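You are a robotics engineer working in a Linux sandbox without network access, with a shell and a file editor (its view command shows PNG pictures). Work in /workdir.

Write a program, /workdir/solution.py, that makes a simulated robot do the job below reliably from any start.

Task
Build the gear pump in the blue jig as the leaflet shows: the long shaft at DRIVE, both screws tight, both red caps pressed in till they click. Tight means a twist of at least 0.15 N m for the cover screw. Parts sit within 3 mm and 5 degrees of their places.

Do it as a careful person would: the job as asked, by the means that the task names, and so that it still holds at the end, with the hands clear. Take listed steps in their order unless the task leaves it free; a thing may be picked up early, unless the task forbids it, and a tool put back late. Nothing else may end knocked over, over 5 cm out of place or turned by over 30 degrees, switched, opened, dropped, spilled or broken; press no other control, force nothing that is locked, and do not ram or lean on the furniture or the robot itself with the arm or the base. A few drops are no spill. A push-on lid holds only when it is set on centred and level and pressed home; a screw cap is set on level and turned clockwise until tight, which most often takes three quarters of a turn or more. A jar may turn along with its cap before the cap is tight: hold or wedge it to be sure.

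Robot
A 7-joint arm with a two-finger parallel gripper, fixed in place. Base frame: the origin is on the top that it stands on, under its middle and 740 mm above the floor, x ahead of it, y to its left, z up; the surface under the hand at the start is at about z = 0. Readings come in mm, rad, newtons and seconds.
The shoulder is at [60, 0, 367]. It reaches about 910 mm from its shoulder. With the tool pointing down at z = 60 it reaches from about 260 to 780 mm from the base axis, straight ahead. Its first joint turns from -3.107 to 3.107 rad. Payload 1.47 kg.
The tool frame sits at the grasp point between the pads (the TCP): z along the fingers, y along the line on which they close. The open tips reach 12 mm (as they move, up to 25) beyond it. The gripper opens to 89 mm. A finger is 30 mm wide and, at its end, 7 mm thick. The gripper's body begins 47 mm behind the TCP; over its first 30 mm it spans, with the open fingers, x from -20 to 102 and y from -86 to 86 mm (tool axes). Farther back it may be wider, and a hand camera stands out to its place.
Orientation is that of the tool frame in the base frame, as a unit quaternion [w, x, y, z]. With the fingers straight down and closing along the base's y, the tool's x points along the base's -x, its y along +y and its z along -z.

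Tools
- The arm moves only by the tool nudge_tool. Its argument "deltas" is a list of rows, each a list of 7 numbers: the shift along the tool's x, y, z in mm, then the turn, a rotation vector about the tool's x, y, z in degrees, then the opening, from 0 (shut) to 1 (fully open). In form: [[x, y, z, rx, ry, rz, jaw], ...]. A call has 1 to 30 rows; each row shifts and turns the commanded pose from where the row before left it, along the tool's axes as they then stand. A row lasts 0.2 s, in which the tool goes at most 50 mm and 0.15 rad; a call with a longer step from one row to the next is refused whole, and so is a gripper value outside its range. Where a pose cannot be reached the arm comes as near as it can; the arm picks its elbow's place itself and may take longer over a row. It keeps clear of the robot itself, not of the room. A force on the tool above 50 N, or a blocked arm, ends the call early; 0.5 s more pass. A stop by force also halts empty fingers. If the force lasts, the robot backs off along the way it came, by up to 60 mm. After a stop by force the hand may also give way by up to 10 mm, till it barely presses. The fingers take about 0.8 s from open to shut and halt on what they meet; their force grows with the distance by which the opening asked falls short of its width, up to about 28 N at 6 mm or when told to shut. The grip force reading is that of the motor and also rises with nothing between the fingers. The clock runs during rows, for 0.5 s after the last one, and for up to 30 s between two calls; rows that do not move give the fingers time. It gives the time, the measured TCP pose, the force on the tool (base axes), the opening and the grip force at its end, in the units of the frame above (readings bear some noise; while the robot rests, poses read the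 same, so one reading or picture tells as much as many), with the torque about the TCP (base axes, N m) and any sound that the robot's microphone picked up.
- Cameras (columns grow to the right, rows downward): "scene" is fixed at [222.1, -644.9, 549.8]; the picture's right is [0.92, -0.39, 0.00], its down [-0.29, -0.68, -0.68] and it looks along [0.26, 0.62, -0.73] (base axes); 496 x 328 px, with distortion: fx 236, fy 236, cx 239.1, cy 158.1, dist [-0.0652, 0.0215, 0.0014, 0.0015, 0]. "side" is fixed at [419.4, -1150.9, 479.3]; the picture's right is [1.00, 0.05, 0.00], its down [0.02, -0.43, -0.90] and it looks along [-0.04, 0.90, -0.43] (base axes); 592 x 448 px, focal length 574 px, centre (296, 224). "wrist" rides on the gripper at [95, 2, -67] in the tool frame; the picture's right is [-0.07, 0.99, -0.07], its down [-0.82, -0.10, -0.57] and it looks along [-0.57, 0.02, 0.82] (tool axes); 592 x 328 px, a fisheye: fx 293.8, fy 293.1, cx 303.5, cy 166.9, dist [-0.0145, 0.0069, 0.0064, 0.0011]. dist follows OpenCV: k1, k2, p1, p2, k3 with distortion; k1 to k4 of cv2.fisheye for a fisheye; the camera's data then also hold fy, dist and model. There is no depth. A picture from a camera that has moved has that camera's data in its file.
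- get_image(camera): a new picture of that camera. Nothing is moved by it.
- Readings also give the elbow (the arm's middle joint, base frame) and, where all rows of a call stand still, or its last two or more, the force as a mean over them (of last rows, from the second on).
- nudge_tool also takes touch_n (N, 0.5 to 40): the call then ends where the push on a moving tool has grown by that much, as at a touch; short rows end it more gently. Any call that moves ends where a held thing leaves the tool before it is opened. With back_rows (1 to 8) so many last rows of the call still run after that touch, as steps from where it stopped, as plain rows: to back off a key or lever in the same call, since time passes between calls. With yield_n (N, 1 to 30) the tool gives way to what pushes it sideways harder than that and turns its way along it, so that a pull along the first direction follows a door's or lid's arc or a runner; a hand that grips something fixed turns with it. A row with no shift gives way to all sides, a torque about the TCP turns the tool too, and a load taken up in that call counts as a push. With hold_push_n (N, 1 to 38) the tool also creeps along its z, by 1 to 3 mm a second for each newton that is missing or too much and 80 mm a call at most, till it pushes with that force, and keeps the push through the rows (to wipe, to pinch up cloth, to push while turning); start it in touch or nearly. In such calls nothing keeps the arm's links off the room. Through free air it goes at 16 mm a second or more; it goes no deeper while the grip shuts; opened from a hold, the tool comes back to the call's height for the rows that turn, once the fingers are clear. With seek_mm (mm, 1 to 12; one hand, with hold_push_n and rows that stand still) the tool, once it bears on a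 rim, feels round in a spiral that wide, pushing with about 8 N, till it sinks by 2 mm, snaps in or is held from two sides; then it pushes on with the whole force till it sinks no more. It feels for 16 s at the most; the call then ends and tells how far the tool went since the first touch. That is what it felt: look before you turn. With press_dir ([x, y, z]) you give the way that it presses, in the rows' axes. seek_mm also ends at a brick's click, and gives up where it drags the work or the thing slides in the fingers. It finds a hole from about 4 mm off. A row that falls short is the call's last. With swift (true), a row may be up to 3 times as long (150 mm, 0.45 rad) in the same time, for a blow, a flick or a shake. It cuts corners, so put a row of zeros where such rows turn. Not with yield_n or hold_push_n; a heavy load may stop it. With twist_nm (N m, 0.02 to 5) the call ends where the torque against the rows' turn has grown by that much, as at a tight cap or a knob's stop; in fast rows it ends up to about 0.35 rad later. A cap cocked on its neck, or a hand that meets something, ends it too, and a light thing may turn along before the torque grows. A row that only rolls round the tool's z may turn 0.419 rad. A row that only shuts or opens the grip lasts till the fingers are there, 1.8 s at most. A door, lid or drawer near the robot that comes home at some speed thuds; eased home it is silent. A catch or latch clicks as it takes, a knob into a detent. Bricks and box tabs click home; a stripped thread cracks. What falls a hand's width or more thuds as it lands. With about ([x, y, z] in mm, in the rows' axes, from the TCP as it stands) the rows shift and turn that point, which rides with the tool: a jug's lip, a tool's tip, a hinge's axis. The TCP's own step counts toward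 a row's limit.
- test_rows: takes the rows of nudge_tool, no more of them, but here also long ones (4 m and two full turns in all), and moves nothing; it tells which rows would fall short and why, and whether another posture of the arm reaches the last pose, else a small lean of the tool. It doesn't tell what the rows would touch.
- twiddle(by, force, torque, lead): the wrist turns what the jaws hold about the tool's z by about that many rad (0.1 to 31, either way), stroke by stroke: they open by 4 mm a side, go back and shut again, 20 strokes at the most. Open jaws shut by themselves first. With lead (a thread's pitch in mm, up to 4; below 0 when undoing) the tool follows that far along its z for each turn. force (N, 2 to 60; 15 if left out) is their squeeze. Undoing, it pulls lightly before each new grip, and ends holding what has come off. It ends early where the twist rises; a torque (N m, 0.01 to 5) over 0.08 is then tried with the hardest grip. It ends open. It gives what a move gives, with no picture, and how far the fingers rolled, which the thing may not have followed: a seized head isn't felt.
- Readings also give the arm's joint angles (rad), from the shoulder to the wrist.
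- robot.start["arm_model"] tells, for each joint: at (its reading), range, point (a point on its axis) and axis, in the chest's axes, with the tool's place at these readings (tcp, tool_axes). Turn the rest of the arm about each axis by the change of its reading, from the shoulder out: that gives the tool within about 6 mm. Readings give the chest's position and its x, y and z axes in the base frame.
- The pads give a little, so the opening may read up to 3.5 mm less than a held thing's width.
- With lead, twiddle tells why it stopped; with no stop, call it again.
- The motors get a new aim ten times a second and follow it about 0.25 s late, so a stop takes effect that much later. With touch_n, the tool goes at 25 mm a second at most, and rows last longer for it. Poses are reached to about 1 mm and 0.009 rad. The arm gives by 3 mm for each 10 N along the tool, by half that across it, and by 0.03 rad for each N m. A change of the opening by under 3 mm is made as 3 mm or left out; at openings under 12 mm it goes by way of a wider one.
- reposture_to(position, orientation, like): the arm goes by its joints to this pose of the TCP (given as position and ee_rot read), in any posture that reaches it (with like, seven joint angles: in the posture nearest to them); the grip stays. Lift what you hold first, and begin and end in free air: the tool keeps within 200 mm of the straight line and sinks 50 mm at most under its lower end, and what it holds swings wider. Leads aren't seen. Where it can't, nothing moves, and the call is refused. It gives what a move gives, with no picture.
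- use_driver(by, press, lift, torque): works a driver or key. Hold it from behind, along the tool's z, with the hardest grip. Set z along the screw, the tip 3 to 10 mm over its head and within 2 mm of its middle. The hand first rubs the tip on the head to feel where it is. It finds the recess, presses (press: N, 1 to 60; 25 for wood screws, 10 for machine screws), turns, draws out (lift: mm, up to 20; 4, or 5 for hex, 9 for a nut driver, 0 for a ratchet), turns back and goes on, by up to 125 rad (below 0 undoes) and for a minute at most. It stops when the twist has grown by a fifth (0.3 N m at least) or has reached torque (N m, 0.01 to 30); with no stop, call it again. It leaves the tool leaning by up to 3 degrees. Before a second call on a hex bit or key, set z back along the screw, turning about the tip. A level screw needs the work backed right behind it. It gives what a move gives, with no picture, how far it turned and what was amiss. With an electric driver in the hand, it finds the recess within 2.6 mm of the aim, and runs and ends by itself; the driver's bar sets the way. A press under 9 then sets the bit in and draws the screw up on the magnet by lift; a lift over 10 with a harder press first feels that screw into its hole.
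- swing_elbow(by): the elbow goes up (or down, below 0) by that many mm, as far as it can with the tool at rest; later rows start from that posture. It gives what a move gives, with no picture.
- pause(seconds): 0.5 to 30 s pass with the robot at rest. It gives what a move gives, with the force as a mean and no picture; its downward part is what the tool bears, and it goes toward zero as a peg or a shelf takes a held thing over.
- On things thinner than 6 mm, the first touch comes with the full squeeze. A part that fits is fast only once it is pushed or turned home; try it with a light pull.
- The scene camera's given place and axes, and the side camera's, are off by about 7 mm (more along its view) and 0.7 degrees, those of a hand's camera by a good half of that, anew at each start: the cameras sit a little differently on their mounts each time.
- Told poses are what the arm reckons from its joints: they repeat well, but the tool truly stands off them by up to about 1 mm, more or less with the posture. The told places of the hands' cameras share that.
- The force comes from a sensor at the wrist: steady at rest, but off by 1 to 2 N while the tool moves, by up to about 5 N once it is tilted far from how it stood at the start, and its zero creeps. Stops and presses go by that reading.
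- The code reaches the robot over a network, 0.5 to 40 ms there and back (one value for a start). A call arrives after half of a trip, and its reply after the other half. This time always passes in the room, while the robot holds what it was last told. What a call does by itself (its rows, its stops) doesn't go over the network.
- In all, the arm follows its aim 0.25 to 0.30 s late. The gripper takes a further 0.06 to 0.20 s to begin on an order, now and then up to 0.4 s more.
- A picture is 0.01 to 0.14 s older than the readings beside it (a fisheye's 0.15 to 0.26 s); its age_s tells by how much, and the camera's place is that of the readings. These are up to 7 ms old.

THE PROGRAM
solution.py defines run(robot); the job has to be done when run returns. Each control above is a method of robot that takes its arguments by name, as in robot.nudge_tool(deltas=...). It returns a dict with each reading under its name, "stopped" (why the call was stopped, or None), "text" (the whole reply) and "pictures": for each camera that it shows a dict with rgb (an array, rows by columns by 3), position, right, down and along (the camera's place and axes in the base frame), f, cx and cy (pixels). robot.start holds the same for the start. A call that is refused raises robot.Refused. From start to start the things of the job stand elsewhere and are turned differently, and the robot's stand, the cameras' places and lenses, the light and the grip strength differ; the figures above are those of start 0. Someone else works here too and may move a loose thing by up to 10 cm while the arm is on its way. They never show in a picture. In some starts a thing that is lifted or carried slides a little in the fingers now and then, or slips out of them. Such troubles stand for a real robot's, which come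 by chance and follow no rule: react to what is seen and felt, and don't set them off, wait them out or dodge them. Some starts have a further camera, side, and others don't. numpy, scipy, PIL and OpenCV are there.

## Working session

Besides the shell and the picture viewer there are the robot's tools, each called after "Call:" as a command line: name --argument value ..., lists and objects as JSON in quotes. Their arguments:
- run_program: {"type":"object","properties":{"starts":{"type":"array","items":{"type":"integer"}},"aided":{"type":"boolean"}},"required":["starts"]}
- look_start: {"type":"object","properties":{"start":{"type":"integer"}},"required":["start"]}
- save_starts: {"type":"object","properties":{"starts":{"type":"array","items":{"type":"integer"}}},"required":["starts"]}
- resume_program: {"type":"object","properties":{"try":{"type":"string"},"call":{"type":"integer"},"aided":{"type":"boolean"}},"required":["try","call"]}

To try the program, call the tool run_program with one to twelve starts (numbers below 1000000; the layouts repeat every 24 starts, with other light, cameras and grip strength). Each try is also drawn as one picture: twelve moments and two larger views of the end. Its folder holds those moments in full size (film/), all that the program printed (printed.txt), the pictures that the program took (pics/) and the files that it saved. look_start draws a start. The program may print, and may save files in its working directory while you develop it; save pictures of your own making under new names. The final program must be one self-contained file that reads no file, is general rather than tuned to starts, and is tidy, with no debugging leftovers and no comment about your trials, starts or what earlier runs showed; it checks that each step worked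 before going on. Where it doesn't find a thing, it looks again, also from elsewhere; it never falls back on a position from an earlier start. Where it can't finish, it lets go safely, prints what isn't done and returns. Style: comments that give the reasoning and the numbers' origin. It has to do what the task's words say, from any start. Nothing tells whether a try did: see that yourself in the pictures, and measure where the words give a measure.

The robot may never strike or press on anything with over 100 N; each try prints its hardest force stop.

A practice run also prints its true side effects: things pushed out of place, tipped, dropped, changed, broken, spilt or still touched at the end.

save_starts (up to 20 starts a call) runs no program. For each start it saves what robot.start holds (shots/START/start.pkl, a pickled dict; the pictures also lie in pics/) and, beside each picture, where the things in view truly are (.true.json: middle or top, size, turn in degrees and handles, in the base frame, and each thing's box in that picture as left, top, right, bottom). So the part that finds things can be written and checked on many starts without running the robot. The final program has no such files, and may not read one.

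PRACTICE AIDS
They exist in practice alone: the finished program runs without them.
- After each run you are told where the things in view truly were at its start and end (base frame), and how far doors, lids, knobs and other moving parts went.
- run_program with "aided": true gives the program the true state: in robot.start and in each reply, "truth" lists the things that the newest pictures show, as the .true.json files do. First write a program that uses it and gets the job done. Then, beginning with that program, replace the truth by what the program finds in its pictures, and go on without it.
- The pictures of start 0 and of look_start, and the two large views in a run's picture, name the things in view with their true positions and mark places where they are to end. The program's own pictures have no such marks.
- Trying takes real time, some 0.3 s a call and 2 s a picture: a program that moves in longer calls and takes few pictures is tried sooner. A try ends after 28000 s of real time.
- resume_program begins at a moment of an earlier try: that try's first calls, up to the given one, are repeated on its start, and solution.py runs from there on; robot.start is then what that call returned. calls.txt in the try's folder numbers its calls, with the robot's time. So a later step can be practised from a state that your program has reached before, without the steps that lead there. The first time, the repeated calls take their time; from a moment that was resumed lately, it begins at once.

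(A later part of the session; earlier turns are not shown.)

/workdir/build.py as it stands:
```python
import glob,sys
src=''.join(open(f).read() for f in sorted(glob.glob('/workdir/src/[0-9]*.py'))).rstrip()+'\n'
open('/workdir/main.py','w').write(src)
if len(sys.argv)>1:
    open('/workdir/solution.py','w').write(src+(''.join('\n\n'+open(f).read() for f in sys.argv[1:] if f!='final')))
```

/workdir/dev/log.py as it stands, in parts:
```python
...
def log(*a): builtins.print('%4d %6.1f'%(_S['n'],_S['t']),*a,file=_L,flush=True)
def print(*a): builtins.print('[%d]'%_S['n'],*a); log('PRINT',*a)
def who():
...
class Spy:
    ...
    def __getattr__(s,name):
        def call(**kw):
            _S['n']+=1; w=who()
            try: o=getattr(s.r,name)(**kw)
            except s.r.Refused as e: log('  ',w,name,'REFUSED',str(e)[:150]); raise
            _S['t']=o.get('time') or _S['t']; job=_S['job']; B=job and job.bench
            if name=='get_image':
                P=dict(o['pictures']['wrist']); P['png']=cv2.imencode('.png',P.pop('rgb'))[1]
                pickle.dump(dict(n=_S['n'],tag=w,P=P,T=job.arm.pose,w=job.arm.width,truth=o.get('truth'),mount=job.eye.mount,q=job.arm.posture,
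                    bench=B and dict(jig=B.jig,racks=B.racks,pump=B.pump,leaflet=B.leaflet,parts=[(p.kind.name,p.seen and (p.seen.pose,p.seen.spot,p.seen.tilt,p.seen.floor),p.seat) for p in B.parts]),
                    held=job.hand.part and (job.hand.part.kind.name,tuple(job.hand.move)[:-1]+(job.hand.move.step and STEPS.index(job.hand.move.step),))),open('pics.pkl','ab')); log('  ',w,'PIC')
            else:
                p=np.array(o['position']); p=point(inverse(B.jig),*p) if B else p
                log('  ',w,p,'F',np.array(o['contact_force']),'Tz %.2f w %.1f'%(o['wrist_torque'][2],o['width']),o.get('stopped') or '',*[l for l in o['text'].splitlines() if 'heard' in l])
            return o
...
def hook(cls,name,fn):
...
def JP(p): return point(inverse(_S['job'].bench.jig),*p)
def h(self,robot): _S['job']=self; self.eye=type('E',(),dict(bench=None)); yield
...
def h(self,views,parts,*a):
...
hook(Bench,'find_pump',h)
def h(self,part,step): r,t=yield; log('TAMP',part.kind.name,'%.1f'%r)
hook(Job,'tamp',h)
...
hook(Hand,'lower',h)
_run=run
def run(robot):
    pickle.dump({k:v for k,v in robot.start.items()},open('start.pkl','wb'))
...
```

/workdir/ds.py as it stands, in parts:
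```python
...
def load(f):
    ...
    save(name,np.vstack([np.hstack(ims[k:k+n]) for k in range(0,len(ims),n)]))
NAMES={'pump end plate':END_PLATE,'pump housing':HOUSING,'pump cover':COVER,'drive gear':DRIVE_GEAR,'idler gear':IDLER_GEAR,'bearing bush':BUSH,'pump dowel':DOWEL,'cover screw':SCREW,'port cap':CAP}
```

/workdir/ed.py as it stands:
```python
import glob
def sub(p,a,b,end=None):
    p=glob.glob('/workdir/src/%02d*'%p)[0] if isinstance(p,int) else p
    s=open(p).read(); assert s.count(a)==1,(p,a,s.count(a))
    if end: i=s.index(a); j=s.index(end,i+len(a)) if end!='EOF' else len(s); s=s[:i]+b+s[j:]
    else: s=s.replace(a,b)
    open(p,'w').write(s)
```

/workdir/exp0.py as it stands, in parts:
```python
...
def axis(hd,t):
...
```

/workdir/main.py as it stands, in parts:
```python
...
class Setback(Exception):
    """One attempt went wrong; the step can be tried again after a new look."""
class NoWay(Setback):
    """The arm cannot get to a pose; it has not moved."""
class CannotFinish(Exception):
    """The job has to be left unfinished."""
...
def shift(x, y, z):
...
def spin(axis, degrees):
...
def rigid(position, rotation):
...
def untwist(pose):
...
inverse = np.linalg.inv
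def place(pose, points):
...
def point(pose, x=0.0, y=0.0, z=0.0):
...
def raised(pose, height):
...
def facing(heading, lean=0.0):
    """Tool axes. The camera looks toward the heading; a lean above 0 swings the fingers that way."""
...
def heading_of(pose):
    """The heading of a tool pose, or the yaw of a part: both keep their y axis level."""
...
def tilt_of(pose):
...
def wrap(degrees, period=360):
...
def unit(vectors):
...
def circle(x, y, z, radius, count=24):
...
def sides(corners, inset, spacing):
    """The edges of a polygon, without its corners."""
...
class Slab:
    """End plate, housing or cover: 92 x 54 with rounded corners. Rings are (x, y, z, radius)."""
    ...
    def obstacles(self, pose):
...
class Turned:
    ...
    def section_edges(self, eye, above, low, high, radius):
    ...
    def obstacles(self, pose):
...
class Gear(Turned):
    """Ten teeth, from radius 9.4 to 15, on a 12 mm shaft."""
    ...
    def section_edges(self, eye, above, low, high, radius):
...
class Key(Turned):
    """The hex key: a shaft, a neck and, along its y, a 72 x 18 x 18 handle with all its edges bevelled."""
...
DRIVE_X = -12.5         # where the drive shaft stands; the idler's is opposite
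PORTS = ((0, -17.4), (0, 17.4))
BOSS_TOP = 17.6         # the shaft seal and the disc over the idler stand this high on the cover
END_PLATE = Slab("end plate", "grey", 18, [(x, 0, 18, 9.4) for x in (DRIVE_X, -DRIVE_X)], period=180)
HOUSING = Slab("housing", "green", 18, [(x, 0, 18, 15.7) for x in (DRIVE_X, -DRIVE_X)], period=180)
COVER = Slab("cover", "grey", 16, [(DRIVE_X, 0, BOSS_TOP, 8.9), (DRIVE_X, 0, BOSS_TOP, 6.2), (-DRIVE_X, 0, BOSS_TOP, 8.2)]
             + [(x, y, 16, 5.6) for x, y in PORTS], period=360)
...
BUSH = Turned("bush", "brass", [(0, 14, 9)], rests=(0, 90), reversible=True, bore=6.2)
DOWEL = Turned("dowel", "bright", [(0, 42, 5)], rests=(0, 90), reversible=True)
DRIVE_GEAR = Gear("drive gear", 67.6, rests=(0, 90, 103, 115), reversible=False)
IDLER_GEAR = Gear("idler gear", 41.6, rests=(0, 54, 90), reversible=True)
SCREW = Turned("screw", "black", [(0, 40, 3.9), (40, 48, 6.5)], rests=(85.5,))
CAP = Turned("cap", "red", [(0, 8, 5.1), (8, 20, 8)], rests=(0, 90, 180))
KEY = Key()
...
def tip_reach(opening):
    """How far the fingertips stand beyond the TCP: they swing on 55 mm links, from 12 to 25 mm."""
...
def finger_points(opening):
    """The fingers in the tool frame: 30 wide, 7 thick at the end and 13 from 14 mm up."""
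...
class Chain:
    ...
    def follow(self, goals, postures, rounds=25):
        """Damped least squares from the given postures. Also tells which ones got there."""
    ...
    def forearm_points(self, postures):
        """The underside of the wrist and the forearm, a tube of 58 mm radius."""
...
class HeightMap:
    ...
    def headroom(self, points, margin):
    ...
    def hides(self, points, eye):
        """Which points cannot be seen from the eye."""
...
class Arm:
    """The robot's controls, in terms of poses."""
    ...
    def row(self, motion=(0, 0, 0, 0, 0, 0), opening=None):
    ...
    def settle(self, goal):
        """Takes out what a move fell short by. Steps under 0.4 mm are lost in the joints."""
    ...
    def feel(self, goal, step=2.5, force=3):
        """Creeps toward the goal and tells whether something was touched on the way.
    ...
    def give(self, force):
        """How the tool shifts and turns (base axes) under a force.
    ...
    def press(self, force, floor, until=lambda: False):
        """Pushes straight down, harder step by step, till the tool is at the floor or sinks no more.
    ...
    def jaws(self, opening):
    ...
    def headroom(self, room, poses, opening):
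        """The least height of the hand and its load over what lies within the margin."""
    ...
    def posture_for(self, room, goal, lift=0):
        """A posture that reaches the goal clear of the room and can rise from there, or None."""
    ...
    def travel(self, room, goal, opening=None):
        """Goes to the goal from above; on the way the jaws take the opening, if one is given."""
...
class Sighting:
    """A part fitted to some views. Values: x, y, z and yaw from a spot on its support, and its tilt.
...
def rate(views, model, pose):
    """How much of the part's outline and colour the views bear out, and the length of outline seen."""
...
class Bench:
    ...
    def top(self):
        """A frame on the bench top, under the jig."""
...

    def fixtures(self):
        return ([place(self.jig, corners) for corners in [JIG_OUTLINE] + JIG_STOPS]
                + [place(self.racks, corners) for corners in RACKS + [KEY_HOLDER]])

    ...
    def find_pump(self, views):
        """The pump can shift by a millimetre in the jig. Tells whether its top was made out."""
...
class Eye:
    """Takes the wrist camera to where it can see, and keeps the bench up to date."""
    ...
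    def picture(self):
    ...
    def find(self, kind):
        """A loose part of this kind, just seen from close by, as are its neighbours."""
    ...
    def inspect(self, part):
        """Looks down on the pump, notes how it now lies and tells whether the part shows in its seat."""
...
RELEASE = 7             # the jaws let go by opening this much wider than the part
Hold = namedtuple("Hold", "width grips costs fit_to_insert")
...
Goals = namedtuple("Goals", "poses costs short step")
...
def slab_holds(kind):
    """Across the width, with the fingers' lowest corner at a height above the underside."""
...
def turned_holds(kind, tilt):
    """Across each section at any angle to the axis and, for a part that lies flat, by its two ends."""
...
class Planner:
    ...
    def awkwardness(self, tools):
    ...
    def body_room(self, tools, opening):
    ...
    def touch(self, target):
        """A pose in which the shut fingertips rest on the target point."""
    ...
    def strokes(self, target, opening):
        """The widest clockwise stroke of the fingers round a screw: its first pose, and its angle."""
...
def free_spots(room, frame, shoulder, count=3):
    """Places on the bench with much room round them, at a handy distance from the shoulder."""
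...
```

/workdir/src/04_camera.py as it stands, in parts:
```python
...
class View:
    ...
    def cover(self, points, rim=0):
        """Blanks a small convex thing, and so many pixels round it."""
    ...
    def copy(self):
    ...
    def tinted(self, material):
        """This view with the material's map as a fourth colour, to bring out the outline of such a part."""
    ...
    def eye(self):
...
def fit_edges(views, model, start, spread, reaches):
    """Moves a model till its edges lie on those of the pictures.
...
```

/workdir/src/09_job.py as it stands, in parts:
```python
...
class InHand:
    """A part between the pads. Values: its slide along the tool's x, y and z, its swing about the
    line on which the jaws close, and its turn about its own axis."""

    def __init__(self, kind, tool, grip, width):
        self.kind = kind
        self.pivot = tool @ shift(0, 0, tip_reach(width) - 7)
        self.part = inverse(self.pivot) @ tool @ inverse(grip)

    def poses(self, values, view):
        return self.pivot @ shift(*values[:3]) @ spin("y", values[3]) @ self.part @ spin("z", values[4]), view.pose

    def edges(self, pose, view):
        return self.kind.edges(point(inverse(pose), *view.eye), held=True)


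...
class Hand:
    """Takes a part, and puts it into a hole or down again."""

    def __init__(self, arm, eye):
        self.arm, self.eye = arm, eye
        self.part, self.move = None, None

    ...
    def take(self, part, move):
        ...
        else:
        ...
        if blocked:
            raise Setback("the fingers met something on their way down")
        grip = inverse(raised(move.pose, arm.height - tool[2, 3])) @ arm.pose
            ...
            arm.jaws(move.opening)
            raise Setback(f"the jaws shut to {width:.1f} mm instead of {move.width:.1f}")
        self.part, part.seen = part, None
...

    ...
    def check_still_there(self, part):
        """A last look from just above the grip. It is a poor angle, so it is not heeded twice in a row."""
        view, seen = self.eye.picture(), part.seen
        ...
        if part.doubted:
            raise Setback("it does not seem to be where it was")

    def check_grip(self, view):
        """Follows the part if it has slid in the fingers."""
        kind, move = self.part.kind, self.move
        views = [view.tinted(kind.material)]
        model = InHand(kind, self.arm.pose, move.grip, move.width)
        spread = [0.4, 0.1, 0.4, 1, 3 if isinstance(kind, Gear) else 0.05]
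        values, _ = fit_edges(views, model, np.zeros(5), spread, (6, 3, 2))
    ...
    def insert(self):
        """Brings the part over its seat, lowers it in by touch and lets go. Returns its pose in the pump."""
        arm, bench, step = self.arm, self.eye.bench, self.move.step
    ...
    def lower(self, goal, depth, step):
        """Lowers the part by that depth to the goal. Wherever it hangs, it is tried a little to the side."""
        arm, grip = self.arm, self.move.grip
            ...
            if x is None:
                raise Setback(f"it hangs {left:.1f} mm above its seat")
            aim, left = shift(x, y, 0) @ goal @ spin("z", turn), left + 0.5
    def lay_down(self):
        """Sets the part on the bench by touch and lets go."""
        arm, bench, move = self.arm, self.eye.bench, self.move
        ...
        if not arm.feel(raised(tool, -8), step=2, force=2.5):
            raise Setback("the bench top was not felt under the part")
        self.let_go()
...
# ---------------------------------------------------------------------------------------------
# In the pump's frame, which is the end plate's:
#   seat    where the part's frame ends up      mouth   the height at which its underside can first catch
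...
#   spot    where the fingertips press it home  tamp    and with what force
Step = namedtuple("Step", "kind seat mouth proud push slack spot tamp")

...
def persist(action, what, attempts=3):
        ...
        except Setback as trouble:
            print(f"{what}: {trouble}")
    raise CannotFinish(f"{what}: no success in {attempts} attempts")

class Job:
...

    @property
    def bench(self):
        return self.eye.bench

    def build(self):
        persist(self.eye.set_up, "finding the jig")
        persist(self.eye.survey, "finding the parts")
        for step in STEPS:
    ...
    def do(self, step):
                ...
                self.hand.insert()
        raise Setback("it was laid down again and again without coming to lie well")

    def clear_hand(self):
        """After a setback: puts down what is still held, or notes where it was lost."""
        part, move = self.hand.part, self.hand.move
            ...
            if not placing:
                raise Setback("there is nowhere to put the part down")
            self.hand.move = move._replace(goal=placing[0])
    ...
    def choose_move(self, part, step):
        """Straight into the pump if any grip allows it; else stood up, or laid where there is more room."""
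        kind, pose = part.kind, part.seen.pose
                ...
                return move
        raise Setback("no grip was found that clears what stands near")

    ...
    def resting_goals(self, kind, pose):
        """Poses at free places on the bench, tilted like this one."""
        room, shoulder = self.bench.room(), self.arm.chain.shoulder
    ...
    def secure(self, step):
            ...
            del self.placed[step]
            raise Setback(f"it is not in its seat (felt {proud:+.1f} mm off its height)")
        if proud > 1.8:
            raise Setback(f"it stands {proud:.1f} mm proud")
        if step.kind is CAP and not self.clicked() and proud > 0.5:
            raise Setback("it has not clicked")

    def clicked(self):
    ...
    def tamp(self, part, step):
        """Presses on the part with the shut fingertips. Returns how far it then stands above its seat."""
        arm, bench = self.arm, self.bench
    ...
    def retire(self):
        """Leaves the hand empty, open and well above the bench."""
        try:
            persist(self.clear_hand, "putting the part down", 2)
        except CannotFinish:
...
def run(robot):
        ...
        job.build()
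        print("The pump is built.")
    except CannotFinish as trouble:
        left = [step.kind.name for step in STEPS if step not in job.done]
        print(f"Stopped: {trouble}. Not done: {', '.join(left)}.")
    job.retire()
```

```bash
cd /workdir && python3 - <<'E'
from ed import sub
sub(2,'''        """The handle's outline, and the end of the shaft where the handle does not hide it."""
''','''        """The handle's outline and the end of the shaft, which the handle all but hides on a held key."""
        rays = (self.CORNERS - eye) @ np.linalg.svd([eye - [0, 0, self.HANDLE]])[2].T
        hull = cv2.convexHull((rays[:, 1:] / rays[:, :1]).astype(np.float32), returnPoints=False)
        end, _, *flanks = self.section_edges(eye, False, 0, 44, self.sections[0, 2])
        return np.vstack([sides(self.CORNERS[hull.ravel()], 0.5, 2.5)] + ([] if held else [end] + flanks))

''','    def swatches')
sub(3,'''    def line(self, start, goal, step):
''','''    def rows_through(self, poses):
        return [self.row(untwist(inverse(a) @ b)) for a, b in zip(poses, poses[1:])]

    def line(self, start, goal, step):
''')
sub(3,'''        poses = [twist(motion * k / count) for k in range(count + 1)]
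        return [self.row(untwist(inverse(a) @ b)) for a, b in zip(poses, poses[1:])]
''','''        return self.rows_through([twist(motion * k / count) for k in range(count + 1)])
''')
sub(8,'''class Planner:''','''def handle_holds():
    """The standing key, across the middle of its handle. Far from the shoulder the hand has to lean."""
    lean = np.arange(-24, 25, 2)
    return [Hold(18, shift(0, 0, Key.HANDLE) @ facing(90, lean) @ shift(0, 0, -14), np.abs(lean) / 10, True)]


class Planner:''')
sub(8,'''        holds = slab_holds(kind) if isinstance(kind, Slab) else turned_holds(kind, tilt)
''','''        holds = (slab_holds(kind) if isinstance(kind, Slab) else
                 handle_holds() if kind is KEY and tilt < 20 else turned_holds(kind, tilt))
''')
sub(8,'''180 if isinstance(kind, Slab) else 9)''','''180 if isinstance(kind, (Slab, Key)) else 9)''')
sub(8,'''        holds.append(Hold(width, grips[good], (14 / contact + off_centre / 10)[good], high == kind.length))
    if abs(tilt - 90) < 8:''','''        fit_to_insert = high == kind.length if kind is not KEY else low == 0
        holds.append(Hold(width, grips[good], (14 / contact + off_centre / 10)[good], fit_to_insert))
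    if kind is KEY:
        return holds[:1]
    if abs(tilt - 90) < 8:''')
sub(8,'''    def strokes(self, target, opening):''','''    def stroke(self, head, grip, width):
        """The widest clockwise stroke of the key in a screw's head: the key's first yaw, and the angle."""
        yaws = np.arange(0, 360, 15)
        handiest = yaws[np.argsort(self.awkwardness(shift(*head) @ spin("z", yaws) @ grip))[:13]]
        for angle, middle in itertools.product((240, 180, 120, 60), handiest):
            first = middle + angle / 2
            tools = shift(*head) @ spin("z", first - np.arange(-10, angle + 31, 10)) @ grip
            posture = self.arm.posture_for(self.room, tools[0], 40) if self.body_room(tools, width).min() > 5 else None
            for tool in tools if posture is not None else []:
                posture, there = self.arm.chain.follow(tool, posture, 6)
                if not there[0] or self.room.headroom(self.arm.chain.forearm_points(posture), 0)[0] < 10:
                    posture = None
                    break
            if posture is not None:
                return first, angle
        raise NoWay("there is no room to turn the screw")


''','def free_spots')
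E
cat > src/09_hand.py <<'E'
# ---------------------------------------------------------------------------------------------
# Handling one part
# ---------------------------------------------------------------------------------------------

class InHand:
    """A part between the pads. Values: its slide along the tool's x, y and z, its swing about the
    line on which the jaws close, and its turn about its own axis."""

    def __init__(self, kind, tool, grip, width):
        self.kind = kind
        self.pivot = tool @ shift(0, 0, tip_reach(width) - 7)
        self.part = inverse(self.pivot) @ tool @ inverse(grip)

    def poses(self, values, view):
        return self.pivot @ shift(*values[:3]) @ spin("y", values[3]) @ self.part @ spin("z", values[4]), view.pose

    def edges(self, pose, view):
        return self.kind.edges(point(inverse(pose), *view.eye), held=True)


def pecks(kind):
    """Where else to try when a part does not go in: along the pads, across them, and a turn.

    Chamfers take up about 1 mm. Only along the pads can a part have slid far.
    """
    def along(*distances):
        return [(side * x, 0, 0) for x in distances for side in (1, -1)]

    near = [(x, y, 0) for x, y, _ in circle(0, 0, 0, 1.2, 6)[[0, 3, 1, 4, 2, 5]]]
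    far = [(x, y, 0) for x, y, _ in circle(0, 0, 0, 2.4, 8)[[0, 4, 2, 6, 1, 5, 3, 7]]]
    if kind is KEY:
        return along(2, 4) + far[2:] + along(6, 8)
    if kind is IDLER_GEAR:
        return [(0, 0, 5), (0, 0, -5)] + near + [(0, 0, turn) for turn in (10, 15, -10, -15)] + far
    return near + [(0, 0, 1.8), (0, 0, -1.8)] * isinstance(kind, Slab) + far + along(3.8)


class Hand:
    """Takes a part, and puts it into a hole or down again."""

    def __init__(self, arm, eye):
        self.arm, self.eye = arm, eye
        self.part, self.move = None, None

    def hover(self, tool, opening, least):
        """Goes to above the tool's pose, to where nothing is near but at least by so much."""
        arm, room = self.arm, self.eye.bench.room(self.part)
        above = raised(tool, max(least, Arm.MARGIN - arm.headroom(room, tool, opening)))
        arm.travel(room, above, 0 if self.part else opening)
        return above

    def take(self, part, move):
        arm, bench = self.arm, self.eye.bench
        tool = move.pose @ move.grip
        arm.settle(self.hover(tool, move.opening, 25))
        depth = part.seen.floor - move.pose[2, 3]       # in its hole, if it stands in one
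        if depth < 0:
            self.check_still_there(part)
        # Where the tips must all but touch the bench top, they feel for it first.
        gap = place(tool, finger_points(move.opening))[:, 2].min() - bench.top[2, 3]
        if gap < 2.5:
            touched = arm.feel(raised(tool, -gap - 2.5), step=4)
            blocked = arm.height > tool[2, 3] - gap + 2
            if not blocked:
                arm.move(raised(arm.pose, gap if touched else gap + 1))
        else:
            blocked = arm.feel(tool, step=5) and arm.height > tool[2, 3] + 1.5
            tool = raised(tool, arm.height - tool[2, 3])
        if blocked:
            raise Setback("the fingers met something on their way down")
        grip = inverse(raised(move.pose, arm.height - tool[2, 3])) @ arm.pose
        arm.jaws(0)
        # The pads give by up to 3.5 mm.
        if not move.width - 3.5 < arm.width < move.width + 1.5:
            width = arm.width
            arm.jaws(move.opening)
            raise Setback(f"the jaws shut to {width:.1f} mm instead of {move.width:.1f}")
        self.part, part.seen = part, None
        self.hold(move._replace(grip=grip))
        arm.move(raised(arm.pose, max(20, depth + 8)), step=7)

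    def hold(self, move):
        self.move = move
        self.arm.load = place(inverse(move.grip), self.part.kind.skin)

    def check_still_there(self, part):
        """A last look from just above the grip. It is a poor angle, so it is not heeded twice in a row."""
        view, seen = self.eye.picture(), part.seen
        hidden = self.eye.bench.room(part).hides(seen.middle + circle(0, 0, 0, 4, 6), view.eye).any()
        again = Sighting([view.tinted(part.kind.material)], part.kind, seen.spot, seen.tilt)
        gone = again.quality < 0.25 or np.linalg.norm(again.middle - seen.middle) > 3
        part.doubted = gone and not part.doubted and not hidden
        if part.doubted:
            raise Setback("it does not seem to be where it was")

    def check_grip(self, view):
        """Follows the part if it has slid in the fingers.

        One picture tells the part's pose less well than the way it was taken does, so only a
        clearly better fit counts.
        """
        kind, move = self.part.kind, self.move
        views = [view.tinted(kind.material)]
        model = InHand(kind, self.arm.pose, move.grip, move.width)
        turn = 3 if isinstance(kind, Gear) else 0.05
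        firm, slid = (model.poses(fit_edges(views, model, np.zeros(5), spread, reaches)[0], view)[0]
                      for spread, reaches in (([0.1, 0.1, 0.1, 0.02, turn], (2,)),
                                              ([1, 0.1, 1, 0.5, turn], (20, 12) * (kind is KEY) + (8, 5, 3, 2))))
        if rate(views, model, slid)[0] > max(0.35, rate(views, model, firm)[0] + 0.15):
            self.hold(move._replace(grip=inverse(slid) @ self.arm.pose))

    def insert(self):
        """Brings the part over its seat, lowers it in by touch and lets go. Returns its pose in the pump."""
        arm, bench, step = self.arm, self.eye.bench, self.move.step
        seat = inverse(bench.frame_of(step.kind)) @ self.move.goal
        depth = step.mouth - seat[2, 3]
        self.hover(self.move.goal @ self.move.grip, self.move.width, depth + 10)
        view = self.eye.picture()
        self.check_grip(view)
        if not isinstance(step.kind, (Slab, Key)):
            for points in step.kind.obstacles(arm.pose @ inverse(self.move.grip)):
                view.cover(points, 3)
            bench.find_pump([view])
        self.lower(raised(bench.frame_of(step.kind) @ seat, self.move.short), depth - self.move.short, step)
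        self.let_go()
        return raised(seat, -step.proud)

    def lower(self, goal, depth, step):
        """Lowers the part by that depth to the goal. Wherever it hangs, it is tried a little to the side."""
        arm, grip = self.arm, self.move.grip
        floor, pads = (goal @ grip)[2, 3], spin("z", heading_of(goal @ grip))
        above = raised(goal @ grip, depth + 3)
        arm.move(raised(above, max(0, arm.height - above[2, 3])), step=15)
        if not arm.feel(above, step=5):
            arm.settle(above)
        aim, least, tries = goal, np.inf, None
        while True:
            arm.feel(raised(aim @ grip, -1.0 if self.move.short == 0 else 0), step=3, force=min(step.push, 4))
            # On the rim of its hole a part gains nothing from a hard push.
            left = arm.press(step.push if arm.height - floor < depth - 1 else min(step.push, 8), floor + 0.5) - floor
            if left < step.slack:
                return
            if left < least - 3:        # it got past one catch; the search begins anew at the next
                goal, least, tries = aim, left, iter(pecks(step.kind))
            x, y, turn = next(tries, (None,) * 3)
            if x is None:
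                arm.move(raised(arm.pose, depth - left + 8), step=7)
                raise Setback(f"it hangs {left:.1f} mm above its seat")
            aim = shift(*point(pads, x, y)) @ goal @ spin("z", turn)
            arm.move(raised(arm.pose, 2.5), raised(aim @ grip, arm.height - floor + 2.5))

    def lay_down(self):
        """Sets the part on the bench by touch and lets go."""
        arm, move = self.arm, self.move
        self.hover(move.goal @ move.grip, move.width, 15)
        self.check_grip(self.eye.picture())
        tool = move.goal @ self.move.grip
        arm.move(raised(tool, 10), step=15)
        if not arm.feel(raised(tool, -8), step=2, force=2.5):
            raise Setback("the bench top was not felt under the part")
        self.let_go()

    def let_go(self):
        self.part.where = point(self.arm.pose @ inverse(self.move.grip), z=self.part.kind.length / 2)
        self.arm.jaws(self.move.width + RELEASE * (3 if self.part.kind is KEY else 1))     # the key will lean
        self.part = None
        self.arm.move(raised(self.arm.pose, 45), step=12)

    def drive(self, head):
        """Tightens the screw whose head's top is at that point, with the key that is held."""
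        room = self.eye.bench.room(self.part)
        first, angle = Planner(self.arm, room).stroke(head, self.move.grip, self.move.width)
        self.hover(shift(*head) @ spin("z", first) @ self.move.grip, self.move.width, 20)
        self.check_grip(self.eye.picture())
        driver = Driver(self.arm, self.move.grip, head, first)
        driver.tighten(angle)
        self.hold(self.move._replace(grip=shift(*-driver.tip) @ self.move.grip))


class Driver:
    """Turns one screw tight with the key, a sixth of a turn at a time.

    use_driver needs the key in line with the fingers, but the holder is mostly out of an upright
    hand's reach. So the hand swings round the key instead.
    """
    LEAD = 1.25         # M8
    SOCKET = 4          # its depth, as felt with the key
    PRESS = 4
    TIGHT = 0.3         # N m: twice what the task asks, as the reading's zero is off by up to 0.05

    def __init__(self, arm, grip, head, first):
        self.arm, self.grip, self.first = arm, grip, first
        self.head = head.copy()
        self.tip = np.zeros(3)      # where the key's tip really is, in the key's supposed frame
        self.yaw = first
        self.felt = []              # supposed poses of the key in which its tip sat in the socket

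    @property
    def key(self):
        return self.arm.pose @ inverse(self.grip)

    @property
    def depth(self):
        return self.head[2] - self.key[2, 3]

    @property
    def twist(self):
        """The torque about the screw's axis."""
        return (self.arm.torque + np.cross(point(self.arm.pose) - self.head, self.arm.force) / 1000)[2]

    def tool(self, yaw, lift):
        return raised(shift(*self.head), lift) @ spin("z", yaw) @ shift(*-self.tip) @ self.grip

    def tighten(self, angle):
        """Strokes of that angle till the screw is tight. It takes about four turns."""
        guesses, guess, sixths = iter(pecks(KEY)), np.zeros(3), 0
        while sixths < 40:
            self.set_down()
            for _ in range(angle // 60):
                # Within a sixth of a turn the flats line up and the tip drops in, if it is over the socket.
                stopped = self.turn(60)
                if abs(self.depth - self.SOCKET) > 2.2:
                    along, across, _ = next(guesses, (None,) * 3)
                    if along is None:
                        self.lift_off()
                        raise Setback("the key does not find the screw's socket")
                    self.tip, guess = self.tip - guess + [across, along, 0], np.array([across, along, 0])
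                    self.felt.clear()
                    break
                guess, sixths = np.zeros(3), sixths + 1
                self.learn()
                if stopped or self.twist > self.TIGHT / 2:
                    if self.pull_tight():
                        return self.lift_off()
                    break
            self.lift_off()
        raise Setback("the screw does not come tight")

    def set_down(self):
        """Swings back to the stroke's start above the head, and lowers the tip till it bears."""
        arm = self.arm
        swing = self.tool(np.linspace(self.yaw, self.first, int(abs(self.first - self.yaw) / 8) + 2), max(4, -self.depth))
        if arm.run(arm.line(arm.pose, swing[0], 10) + arm.rows_through(swing) + [arm.row()]):
            raise Setback(f"the hand was stopped above the screw ({arm.stopped})")
        self.yaw = self.first
        if self.depth > -6 or not arm.feel(self.tool(self.yaw, 3), step=5):
            arm.settle(self.tool(self.yaw, 3))
        arm.feel(self.tool(self.yaw, -self.SOCKET - 2.5), step=2)

    def turn(self, angle):
        """Turns clockwise. On the way it gives in to side forces and makes up the push along the screw."""
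        arm = self.arm
        count = int(np.ceil(angle / 6))
        share = np.linspace(0, 1, count + 1)
        # The hand's tilt under load about doubles the sideways give at the key's tip.
        relief = arm.give((arm.force - [0, 0, self.PRESS]) * [1.5, 1.5, 1])[0]
        offsets = np.minimum(1, share * count / 2)[:, None] * relief if count > 1 else share[:, None] * relief
        poses = shift(*offsets.T) @ self.tool(self.yaw - share * angle, -share * angle / 360 * self.LEAD)
        stopped = arm.run(arm.rows_through(poses) + [arm.row()], twist_nm=self.TIGHT / 2)
        turned = wrap(self.yaw - heading_of(self.key))
        self.yaw -= turned
        if abs(self.depth - self.SOCKET) < 2.2:
            self.head[2] -= turned / 360 * self.LEAD
        return stopped

    def learn(self):
        """The tip stays in the socket as the hand swings round, which tells where each of them is."""
        self.felt.append(self.key)
        rows = [np.c_[key[:2, :2], -np.eye(2), -key[:2, 3]] for key in self.felt]
        rows = np.vstack(rows + [0.3 * np.c_[np.eye(2, 4), self.tip[:2]]])     # in doubt the tip is where it was
        self.tip[:2], self.head[:2] = np.linalg.lstsq(rows[:, :4], rows[:, 4], rcond=None)[0].reshape(2, 2)

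    def pull_tight(self):
        """Small steps till the twist, read at rest, is enough."""
        for _ in range(8):
            if self.twist > self.TIGHT:
                break
            self.turn(4)
        return self.twist > self.TIGHT

    def lift_off(self):
        """Takes the twist off the key, so that it does not lift the pump, and draws it out."""
        arm = self.arm
        for _ in range(4):
            if self.twist > self.TIGHT / 4:
                arm.run(arm.rows_through(self.tool(self.yaw + np.array([0, 1.5]), 0)) + [arm.row()])
                self.yaw += 1.5
        arm.move(raised(arm.pose, self.depth + 5), step=4)


E
cat > src/10_job.py <<'E'
# ---------------------------------------------------------------------------------------------
# The job
# ---------------------------------------------------------------------------------------------
# In the pump's frame, which is the end plate's (for the key, in that of the racks):
#   seat    where the part's frame ends up      mouth   the height at which its underside can first catch
#   proud   how far above the seat it stands when it has merely dropped in
#   push    the most force while it is held     slack   how far short of its depth it may be let go
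#   spot    where the fingertips press it home  tamp    and with what force
Step = namedtuple("Step", "kind seat mouth proud push slack spot tamp")

BODY_STEPS = (
    [Step(END_PLATE, (0, 0, 0), 10, 0, 8, 3, (0, 0, 18), 8)]
    + [Step(BUSH, (x, 0, 4), 18, 0, 14, 2.5, (x, 0, 18), 42) for x in (DRIVE_X, -DRIVE_X)]
    + [Step(DOWEL, (x, y, 4), 18, 0, 20, 9, (x, y, 46), 44) for x, y in Slab.DOWEL_HOLES]
    + [Step(HOUSING, (0, 0, 18), 46, 0, 12, 3, (0, 19, 36), 12),
       Step(DRIVE_GEAR, (DRIVE_X, 0, 6), 36, 0, 8, 3, (DRIVE_X, 0, 73.6), 10),
       Step(IDLER_GEAR, (-DRIVE_X, 0, 6), 36, 0, 6, 3, (-DRIVE_X, 0, 47.6), 10),
       Step(COVER, (0, 0, 36), 73.6, 0, 14, 3, (-DRIVE_X, 0, 36 + BOSS_TOP), 15)])
SCREW_STEPS = [Step(SCREW, (x, y, 12), 52, 5, 3, 8, (x, y, 60), 0) for x, y in Slab.SCREW_HOLES]
# The port on the leaflet's side comes first: the hand has to reach it across the other one.
CAP_STEPS = [Step(CAP, (x, y, 44), 52, 1.3, 4, 1.5, (x, y, 64), 42) for x, y in PORTS[::-1]]
STEPS = BODY_STEPS + SCREW_STEPS + CAP_STEPS
KEY_BACK = Step(KEY, (310, 75, -6), 40, 0, 3, 12, None, 0)


def persist(action, what, attempts=3):
    for _ in range(attempts):
        try:
            return action()
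        except Setback as trouble:
            print(f"{what}: {trouble}")
    raise CannotFinish(f"{what}: no success in {attempts} attempts")


class Job:
    def __init__(self, robot):
        self.arm = Arm(robot)
        self.eye = Eye(self.arm)
        self.hand = Hand(self.arm, self.eye)
        self.placed = {}        # the part that has been put in for a step
        self.clicked = set()
        self.done = set()

    @property
    def bench(self):
        return self.eye.bench

    def build(self):
        persist(self.eye.set_up, "finding the jig")
        persist(self.eye.survey, "finding the parts")
        for step in STEPS:
            persist(lambda: self.fit(step), step.kind.name, 8)
            if step is SCREW_STEPS[-1]:
                persist(self.tighten_screws, "tightening the screws", 6)
                persist(self.put_key_back, KEY.name, 5)

    def fit(self, step):
        self.clear_hand()
        for _ in range(4):
            if step in self.placed:
                return self.secure(step)
            part = self.eye.find(step.kind)
            self.hand.take(part, self.choose_move(part, step))
            if not self.hand.move.step:
                self.hand.lay_down()
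            elif self.hand.move.step is step:
                part.seat = self.hand.insert()
                self.placed[step] = part
            else:
                self.hand.insert()
        raise Setback("it was laid down again and again without coming to lie well")

    def clear_hand(self):
        """After a setback: puts down what is still held, or notes where it was lost."""
        part, move = self.hand.part, self.hand.move
        if part and not len(self.arm.load):
            part.where, self.hand.part = np.r_[self.arm.pose[:2, 3], self.bench.jig[2, 3]], None
        elif part and move.step is KEY_BACK:
            self.hand.insert()
        elif part:
            goals = self.resting_goals(part.kind, move.pose)
            placing = Planner(self.arm, self.bench.room()).placing(move.grip, move.width, goals)
            if not placing:
                raise Setback("there is nowhere to put the part down")
            self.hand.move = move._replace(goal=placing[0])
            self.hand.lay_down()

    def choose_move(self, part, step):
        """Straight into the pump if any grip allows it; else stood up, or laid where there is more room."""
        kind, pose = part.kind, part.seen.pose
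        choices = [self.seat_goals(step)]
        if tilt_of(pose) > 20 and (kind is BUSH or isinstance(kind, Gear)):
            # The squat bush settles onto its end from up to 52 degrees.
            tilts = (15, -15, 32, -32) if kind is BUSH else (0,)
            choices += [self.resting_goals(kind, spin("y", tilt)) for tilt in tilts]
        if tilt_of(pose) > 20 and step is CAP_STEPS[0]:
            # Level fingers may not get past the drive shaft. Stood in the other port, the cap can be taken from above.
            choices.append(self.seat_goals(CAP_STEPS[1]))
        if tilt_of(pose) > 160:
            choices += [self.resting_goals(kind, spin("y", tilt)) for tilt in (120, -120)]
        planner = Planner(self.arm, self.bench.room(part))
        for goals in choices + [self.resting_goals(kind, pose)]:
            move = planner.move(part.seen, goals)
            if move:
                return move
        raise Setback("no grip was found that clears what stands near")

    def seat_goals(self, step):
        kind = step.kind
        yaws = np.arange(0, 360, kind.period if isinstance(kind, Slab) or kind is IDLER_GEAR else 10.0)
        if kind is IDLER_GEAR:
            # A tooth of one gear faces a gap of the other, and they turn opposite ways.
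            drive = next(part for part in self.bench.parts if part.kind is DRIVE_GEAR)
            yaws = yaws + Gear.period / 2 - heading_of(drive.seat)
        costs = np.zeros(len(yaws))
        if kind is KEY:
            # Its handle goes back along the holder, as it was.
            costs = np.where(np.abs(wrap(yaws - 90, 180)) < 25, np.abs(wrap(yaws - 90, 180)) / 10, 10)
        poses = self.bench.frame_of(kind) @ raised(shift(*step.seat), step.proud) @ spin("z", yaws)
        # It has to be in far enough to stand by itself.
        short = {BUSH: 8.6, DOWEL: 4, IDLER_GEAR: 3, SCREW: 20, CAP: 2.5, KEY: 10}.get(kind, 0)
        return Goals(poses, costs, short, step)

    def resting_goals(self, kind, pose):
        """Poses at free places on the bench, tilted like this one."""
        room, shoulder = self.bench.room(), self.arm.chain.shoulder
        rest = rigid((0, 0, 0), pose[:3, :3]) @ shift(0, 0, -kind.length / 2)
        rest = raised(rest, -place(rest, kind.skin)[:, 2].min())
        spots = list(free_spots(room, self.bench.top, shoulder))
        poses = np.concatenate([shift(*spot) @ spin("z", np.arange(0, 360, 15)) @ rest for spot in spots])
        # A lying part is handiest with its top pointing away from the shoulder.
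        inward = (poses[:, :2, 2] * unit((shoulder - point(poses))[:, :2])).sum(1)
        costs = np.repeat(np.arange(len(spots)), 24) / 2 + 2 * inward
        clear = room.headroom(place(poses, kind.skin), 12) > -1
        return Goals(poses[clear], costs[clear], 0.5, None)

    def secure(self, step):
        """Presses the part home and makes sure that it is there. A screw only has to stand in its hole."""
        part = self.placed[step]
        proud = self.tamp(step)
        there = -2.5 < proud < step.mouth - step.seat[2] - 1
        if not self.eye.inspect(part) or not there:
            part.seat, part.where = None, point(self.bench.pump, *step.spot)
            del self.placed[step]
            raise Setback(f"it is not in its seat (felt {proud:+.1f} mm off its height)")
        if proud > 1.8 + step.proud * (step.kind is SCREW):
            raise Setback(f"it stands {proud:.1f} mm proud")
        if step.kind is CAP and step not in self.clicked and proud > 0.5:
            raise Setback("it has not clicked")
        if step.kind is not SCREW:
            self.done.add(step)

    def tamp(self, step):
        """Presses on the part with the shut fingertips. Returns how far it then stands above its seat."""
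        arm, bench = self.arm, self.bench
        tool = Planner(arm, bench.room(self.placed[step])).touch(point(bench.pump, *step.spot))
        above = self.hand.hover(tool, 0, 30 if step.kind is SCREW else 20)
        arm.sounds = ""
        touched = arm.feel(raised(tool, -4), step=3)
        lowest = arm.height
        if touched and step.kind is CAP:
            lowest = arm.press(step.tamp, tool[2, 3] - 2, arm.heard_click)
            if arm.heard_click():
                self.clicked.add(step)
        elif touched and step.tamp:
            lowest = arm.press(step.tamp, tool[2, 3] + 0.2)
        arm.move(above)
        return lowest - tool[2, 3]

    def tighten_screws(self):
        self.put_key_back()
        steps = [step for step in SCREW_STEPS if step not in self.done]
        heads = [point(self.bench.pump, *step.spot) + [0, 0, self.tamp(step)] for step in steps]
        key = self.bench.key
        # Along its handle the key keeps the lean that it has in its holder; across, the jaws right it.
        hole = self.bench.racks @ shift(*KEY_BACK.seat)
        upright = hole @ spin("z", heading_of(inverse(hole) @ key.seen.pose))
        pivot = (KEY_BACK.mouth - KEY_BACK.seat[2]) / 2
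        lean = np.degrees((inverse(upright) @ key.seen.pose)[1, 3] / (Key.HANDLE - pivot))
        key.seen.pose = upright @ shift(0, 0, pivot) @ spin("x", -lean) @ shift(0, 0, -pivot)
        move = Planner(self.arm, self.bench.room(key)).move(key.seen, self.seat_goals(KEY_BACK))
        if not move:
            raise Setback("the hand cannot get at the key")
        self.hand.take(key, move._replace(opening=40))
        for step, head in zip(steps, heads):
            self.hand.drive(head)
            self.done.add(step)
        self.hand.insert()
        # A screw that binds on its way down would feel tight, too.
        for step in steps:
            if self.tamp(step) > 1.5:
                self.done.remove(step)
                raise Setback("a screw's head is not down on the cover")

    def put_key_back(self):
        """Sees to it that the key stands in its holder."""
        self.clear_hand()
        for _ in range(4):
            key = self.eye.find(KEY)
            if key.seen.floor > -np.inf:
                return
            self.hand.take(key, self.choose_move(key, KEY_BACK))
            self.clear_hand()
        raise Setback("the key does not go back into its holder")

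    def retire(self):
        """Leaves the hand empty, open and well above the bench."""
        try:
            persist(self.clear_hand, "putting the part down", 2)
        except CannotFinish:
            self.arm.feel(raised(self.arm.pose, -self.arm.height), step=5)
            self.hand.let_go()
        self.arm.move(raised(self.arm.pose, max(10, 200 - self.arm.height)))
        self.arm.jaws(60)


def run(robot):
    job = Job(robot)
    try:
        job.build()
        print("The pump is built.")
    except CannotFinish as trouble:
        left = [step.kind.name for step in STEPS if step not in job.done]
        print(f"Stopped: {trouble}. Not done: {', '.join(left)}.")
    job.retire()
E
rm src/09_job.py; python3 - <<'E'
from ed import sub
sub(3,'''    @property
    def tip_height(self):
        return point(self.pose, z=tip_reach(self.width))[2]
''','''    def heard_click(self):
        return "snap" in self.sounds or "click" in self.sounds
''')
sub(6,'''    def fixtures(self):''','''    def frame_of(self, kind):
        """The frame in which such a part's seat is given."""
        return self.racks if kind is KEY else self.pump

    def fixtures(self):''')
sub('dev/log.py','''held=job.hand.part and (job.hand.part.kind.name,tuple(job.hand.move)[:-1]+(job.hand.move.step and STEPS.index(job.hand.move.step),))''','''held=job.hand.part and (job.hand.part.kind.name,tuple(job.hand.move)[:-1]+(job.hand.move.step and (STEPS+[KEY_BACK]).index(job.hand.move.step),))''')
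sub('dev/log.py','''            _S['n']+=1; w=who()
''','''            _S['n']+=1; w=who()
            if _S['t']>_S.get('cap',2600): raise RuntimeError('time cap')
''')
sub('dev/log.py','''def h(self,part,step): r,t=yield; log('TAMP',part.kind.name,'%.1f'%r)''','''def h(self,step): r,t=yield; log('TAMP',step.kind.name,'%.1f'%r)''')
sub('dev/log.py','''_run=run
''','''def h(self,angle): r,t=yield; log('TURN',angle,'yaw %.0f depth %.1f twist %.2f'%(self.yaw-self.first,self.depth,self.twist),'F',self.arm.force,'tip',self.tip[:2],'head',JP(self.head),r[:30])
hook(Driver,'turn',h)
_run=run
''')
sub('ds.py',"'port cap':CAP}","'port cap':CAP,'yellow hex key':KEY}")
E
grep -n "tip_height" src/*; cat > dev/x3.py <<'E'
class RS(Spy):
    def __init__(s,r): s.r=r; s.start=pickle.load(open('/workdir/runs/022_start0/start.pkl','rb')); s.Refused=r.Refused
def run(robot):
    job=Job(RS(robot)); a=job.arm; a.take(robot.start); a.opening=a.width
    d=pickle.load(open('/workdir/v/b0.pkl','rb')); b=d['bench']; B=job.eye.bench=Bench(b['jig'],b['leaflet']); B.racks=b['racks']; job.eye.mount=d['mount']
    for step in STEPS[:10]:
        p=next(p for p in B.parts if p.kind is step.kind and p.seat is None); p.seat=shift(*step.seat); job.placed[step]=p
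    B.key.where=point(B.racks,310,75,52); job.done.add(SCREW_STEPS[1])
    old=Driver.pull_tight
    def more(self):
        r=old(self); print('tight',r,self.twist)
        for k in range(30):
            if self.twist>1.3 or 'crack' in a.sounds: break
            self.turn(4)
        print(self.twist,a.sounds); return True
    Driver.pull_tight=more
    a.move(raised(a.pose,100))
    try: job.eye.inspect(B.parts[2]); job.tighten_screws(); job.put_key_back()
    except Exception: print(traceback.format_exc()[-900:])
E
python3 build.py dev/log.py dev/x3.py; python3 -c "import main"
```

```text
(no output)
```

Call:
resume_program --try "014_start0" --call 303

```text
start 0: the program ran to its end; ended at 595 s after 112 calls; force stops 0; side effects: none; picture: runs/028_start0/film.png
truly, at the start (base frame, mm): pump end plate middle [342.0, -153.0, 9.0], turned 149.0 degrees; pump housing middle [196.0, -393.0, 9.0], turned -89.0 degrees; drive gear middle [283.0, -495.0, 34.0], turned 156.0 degrees; idler gear middle [419.0, -570.0, 27.0], turned -46.0 degrees; pump cover middle [159.0, -193.0, 9.0], turned -30.0 degrees; bearing bush middle [317.0, -226.0, 7.0], turned 28.0 degrees; pump dowel middle [435.0, -456.0, 25.0], turned -46.0 degrees; bearing bush middle [330.0, -565.0, 7.0], turned -9.0 degrees; pump dowel middle [466.0, -488.0, 25.0], turned -46.0 degrees; cover screw middle [445.0, -400.0, 5.0], turned -140.0 degrees; cover screw middle [480.0, -621.0, 5.0], turned 113.0 degrees; port cap middle [425.0, -273.0, 8.0], turned 129.0 degrees; port cap middle [525.0, -420.0, 18.0], turned -46.0 degrees; leaflet middle [598.0, -152.0, 132.0], turned -40.0 degrees; yellow hex key middle [608.0, -500.0, 62.0], turned -46.0 degrees
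truly, at the end (base frame, mm): pump end plate middle [340.0, -327.0, 19.0], turned 133.0 degrees; pump housing middle [340.0, -327.0, 37.0], turned -47.0 degrees; drive gear middle [331.0, -318.0, 50.0], turned 156.0 degrees; pump cover middle [340.0, -327.0, 55.0], turned -47.0 degrees; cover screw middle [351.0, -363.0, 46.0], turned -155.0 degrees; cover screw middle [480.0, -621.0, 5.0], turned 113.0 degrees; port cap middle [425.0, -273.0, 8.0], turned 129.0 degrees; port cap middle [525.0, -420.0, 18.0], turned -46.0 degrees; yellow hex key middle [608.0, -500.0, 62.0], turned -46.0 degrees; leaflet middle [598.0, -152.0, 132.0], turned -40.0 degrees
[57] tight False -0.030489555696249983
[87] 0.1600790869455843
```

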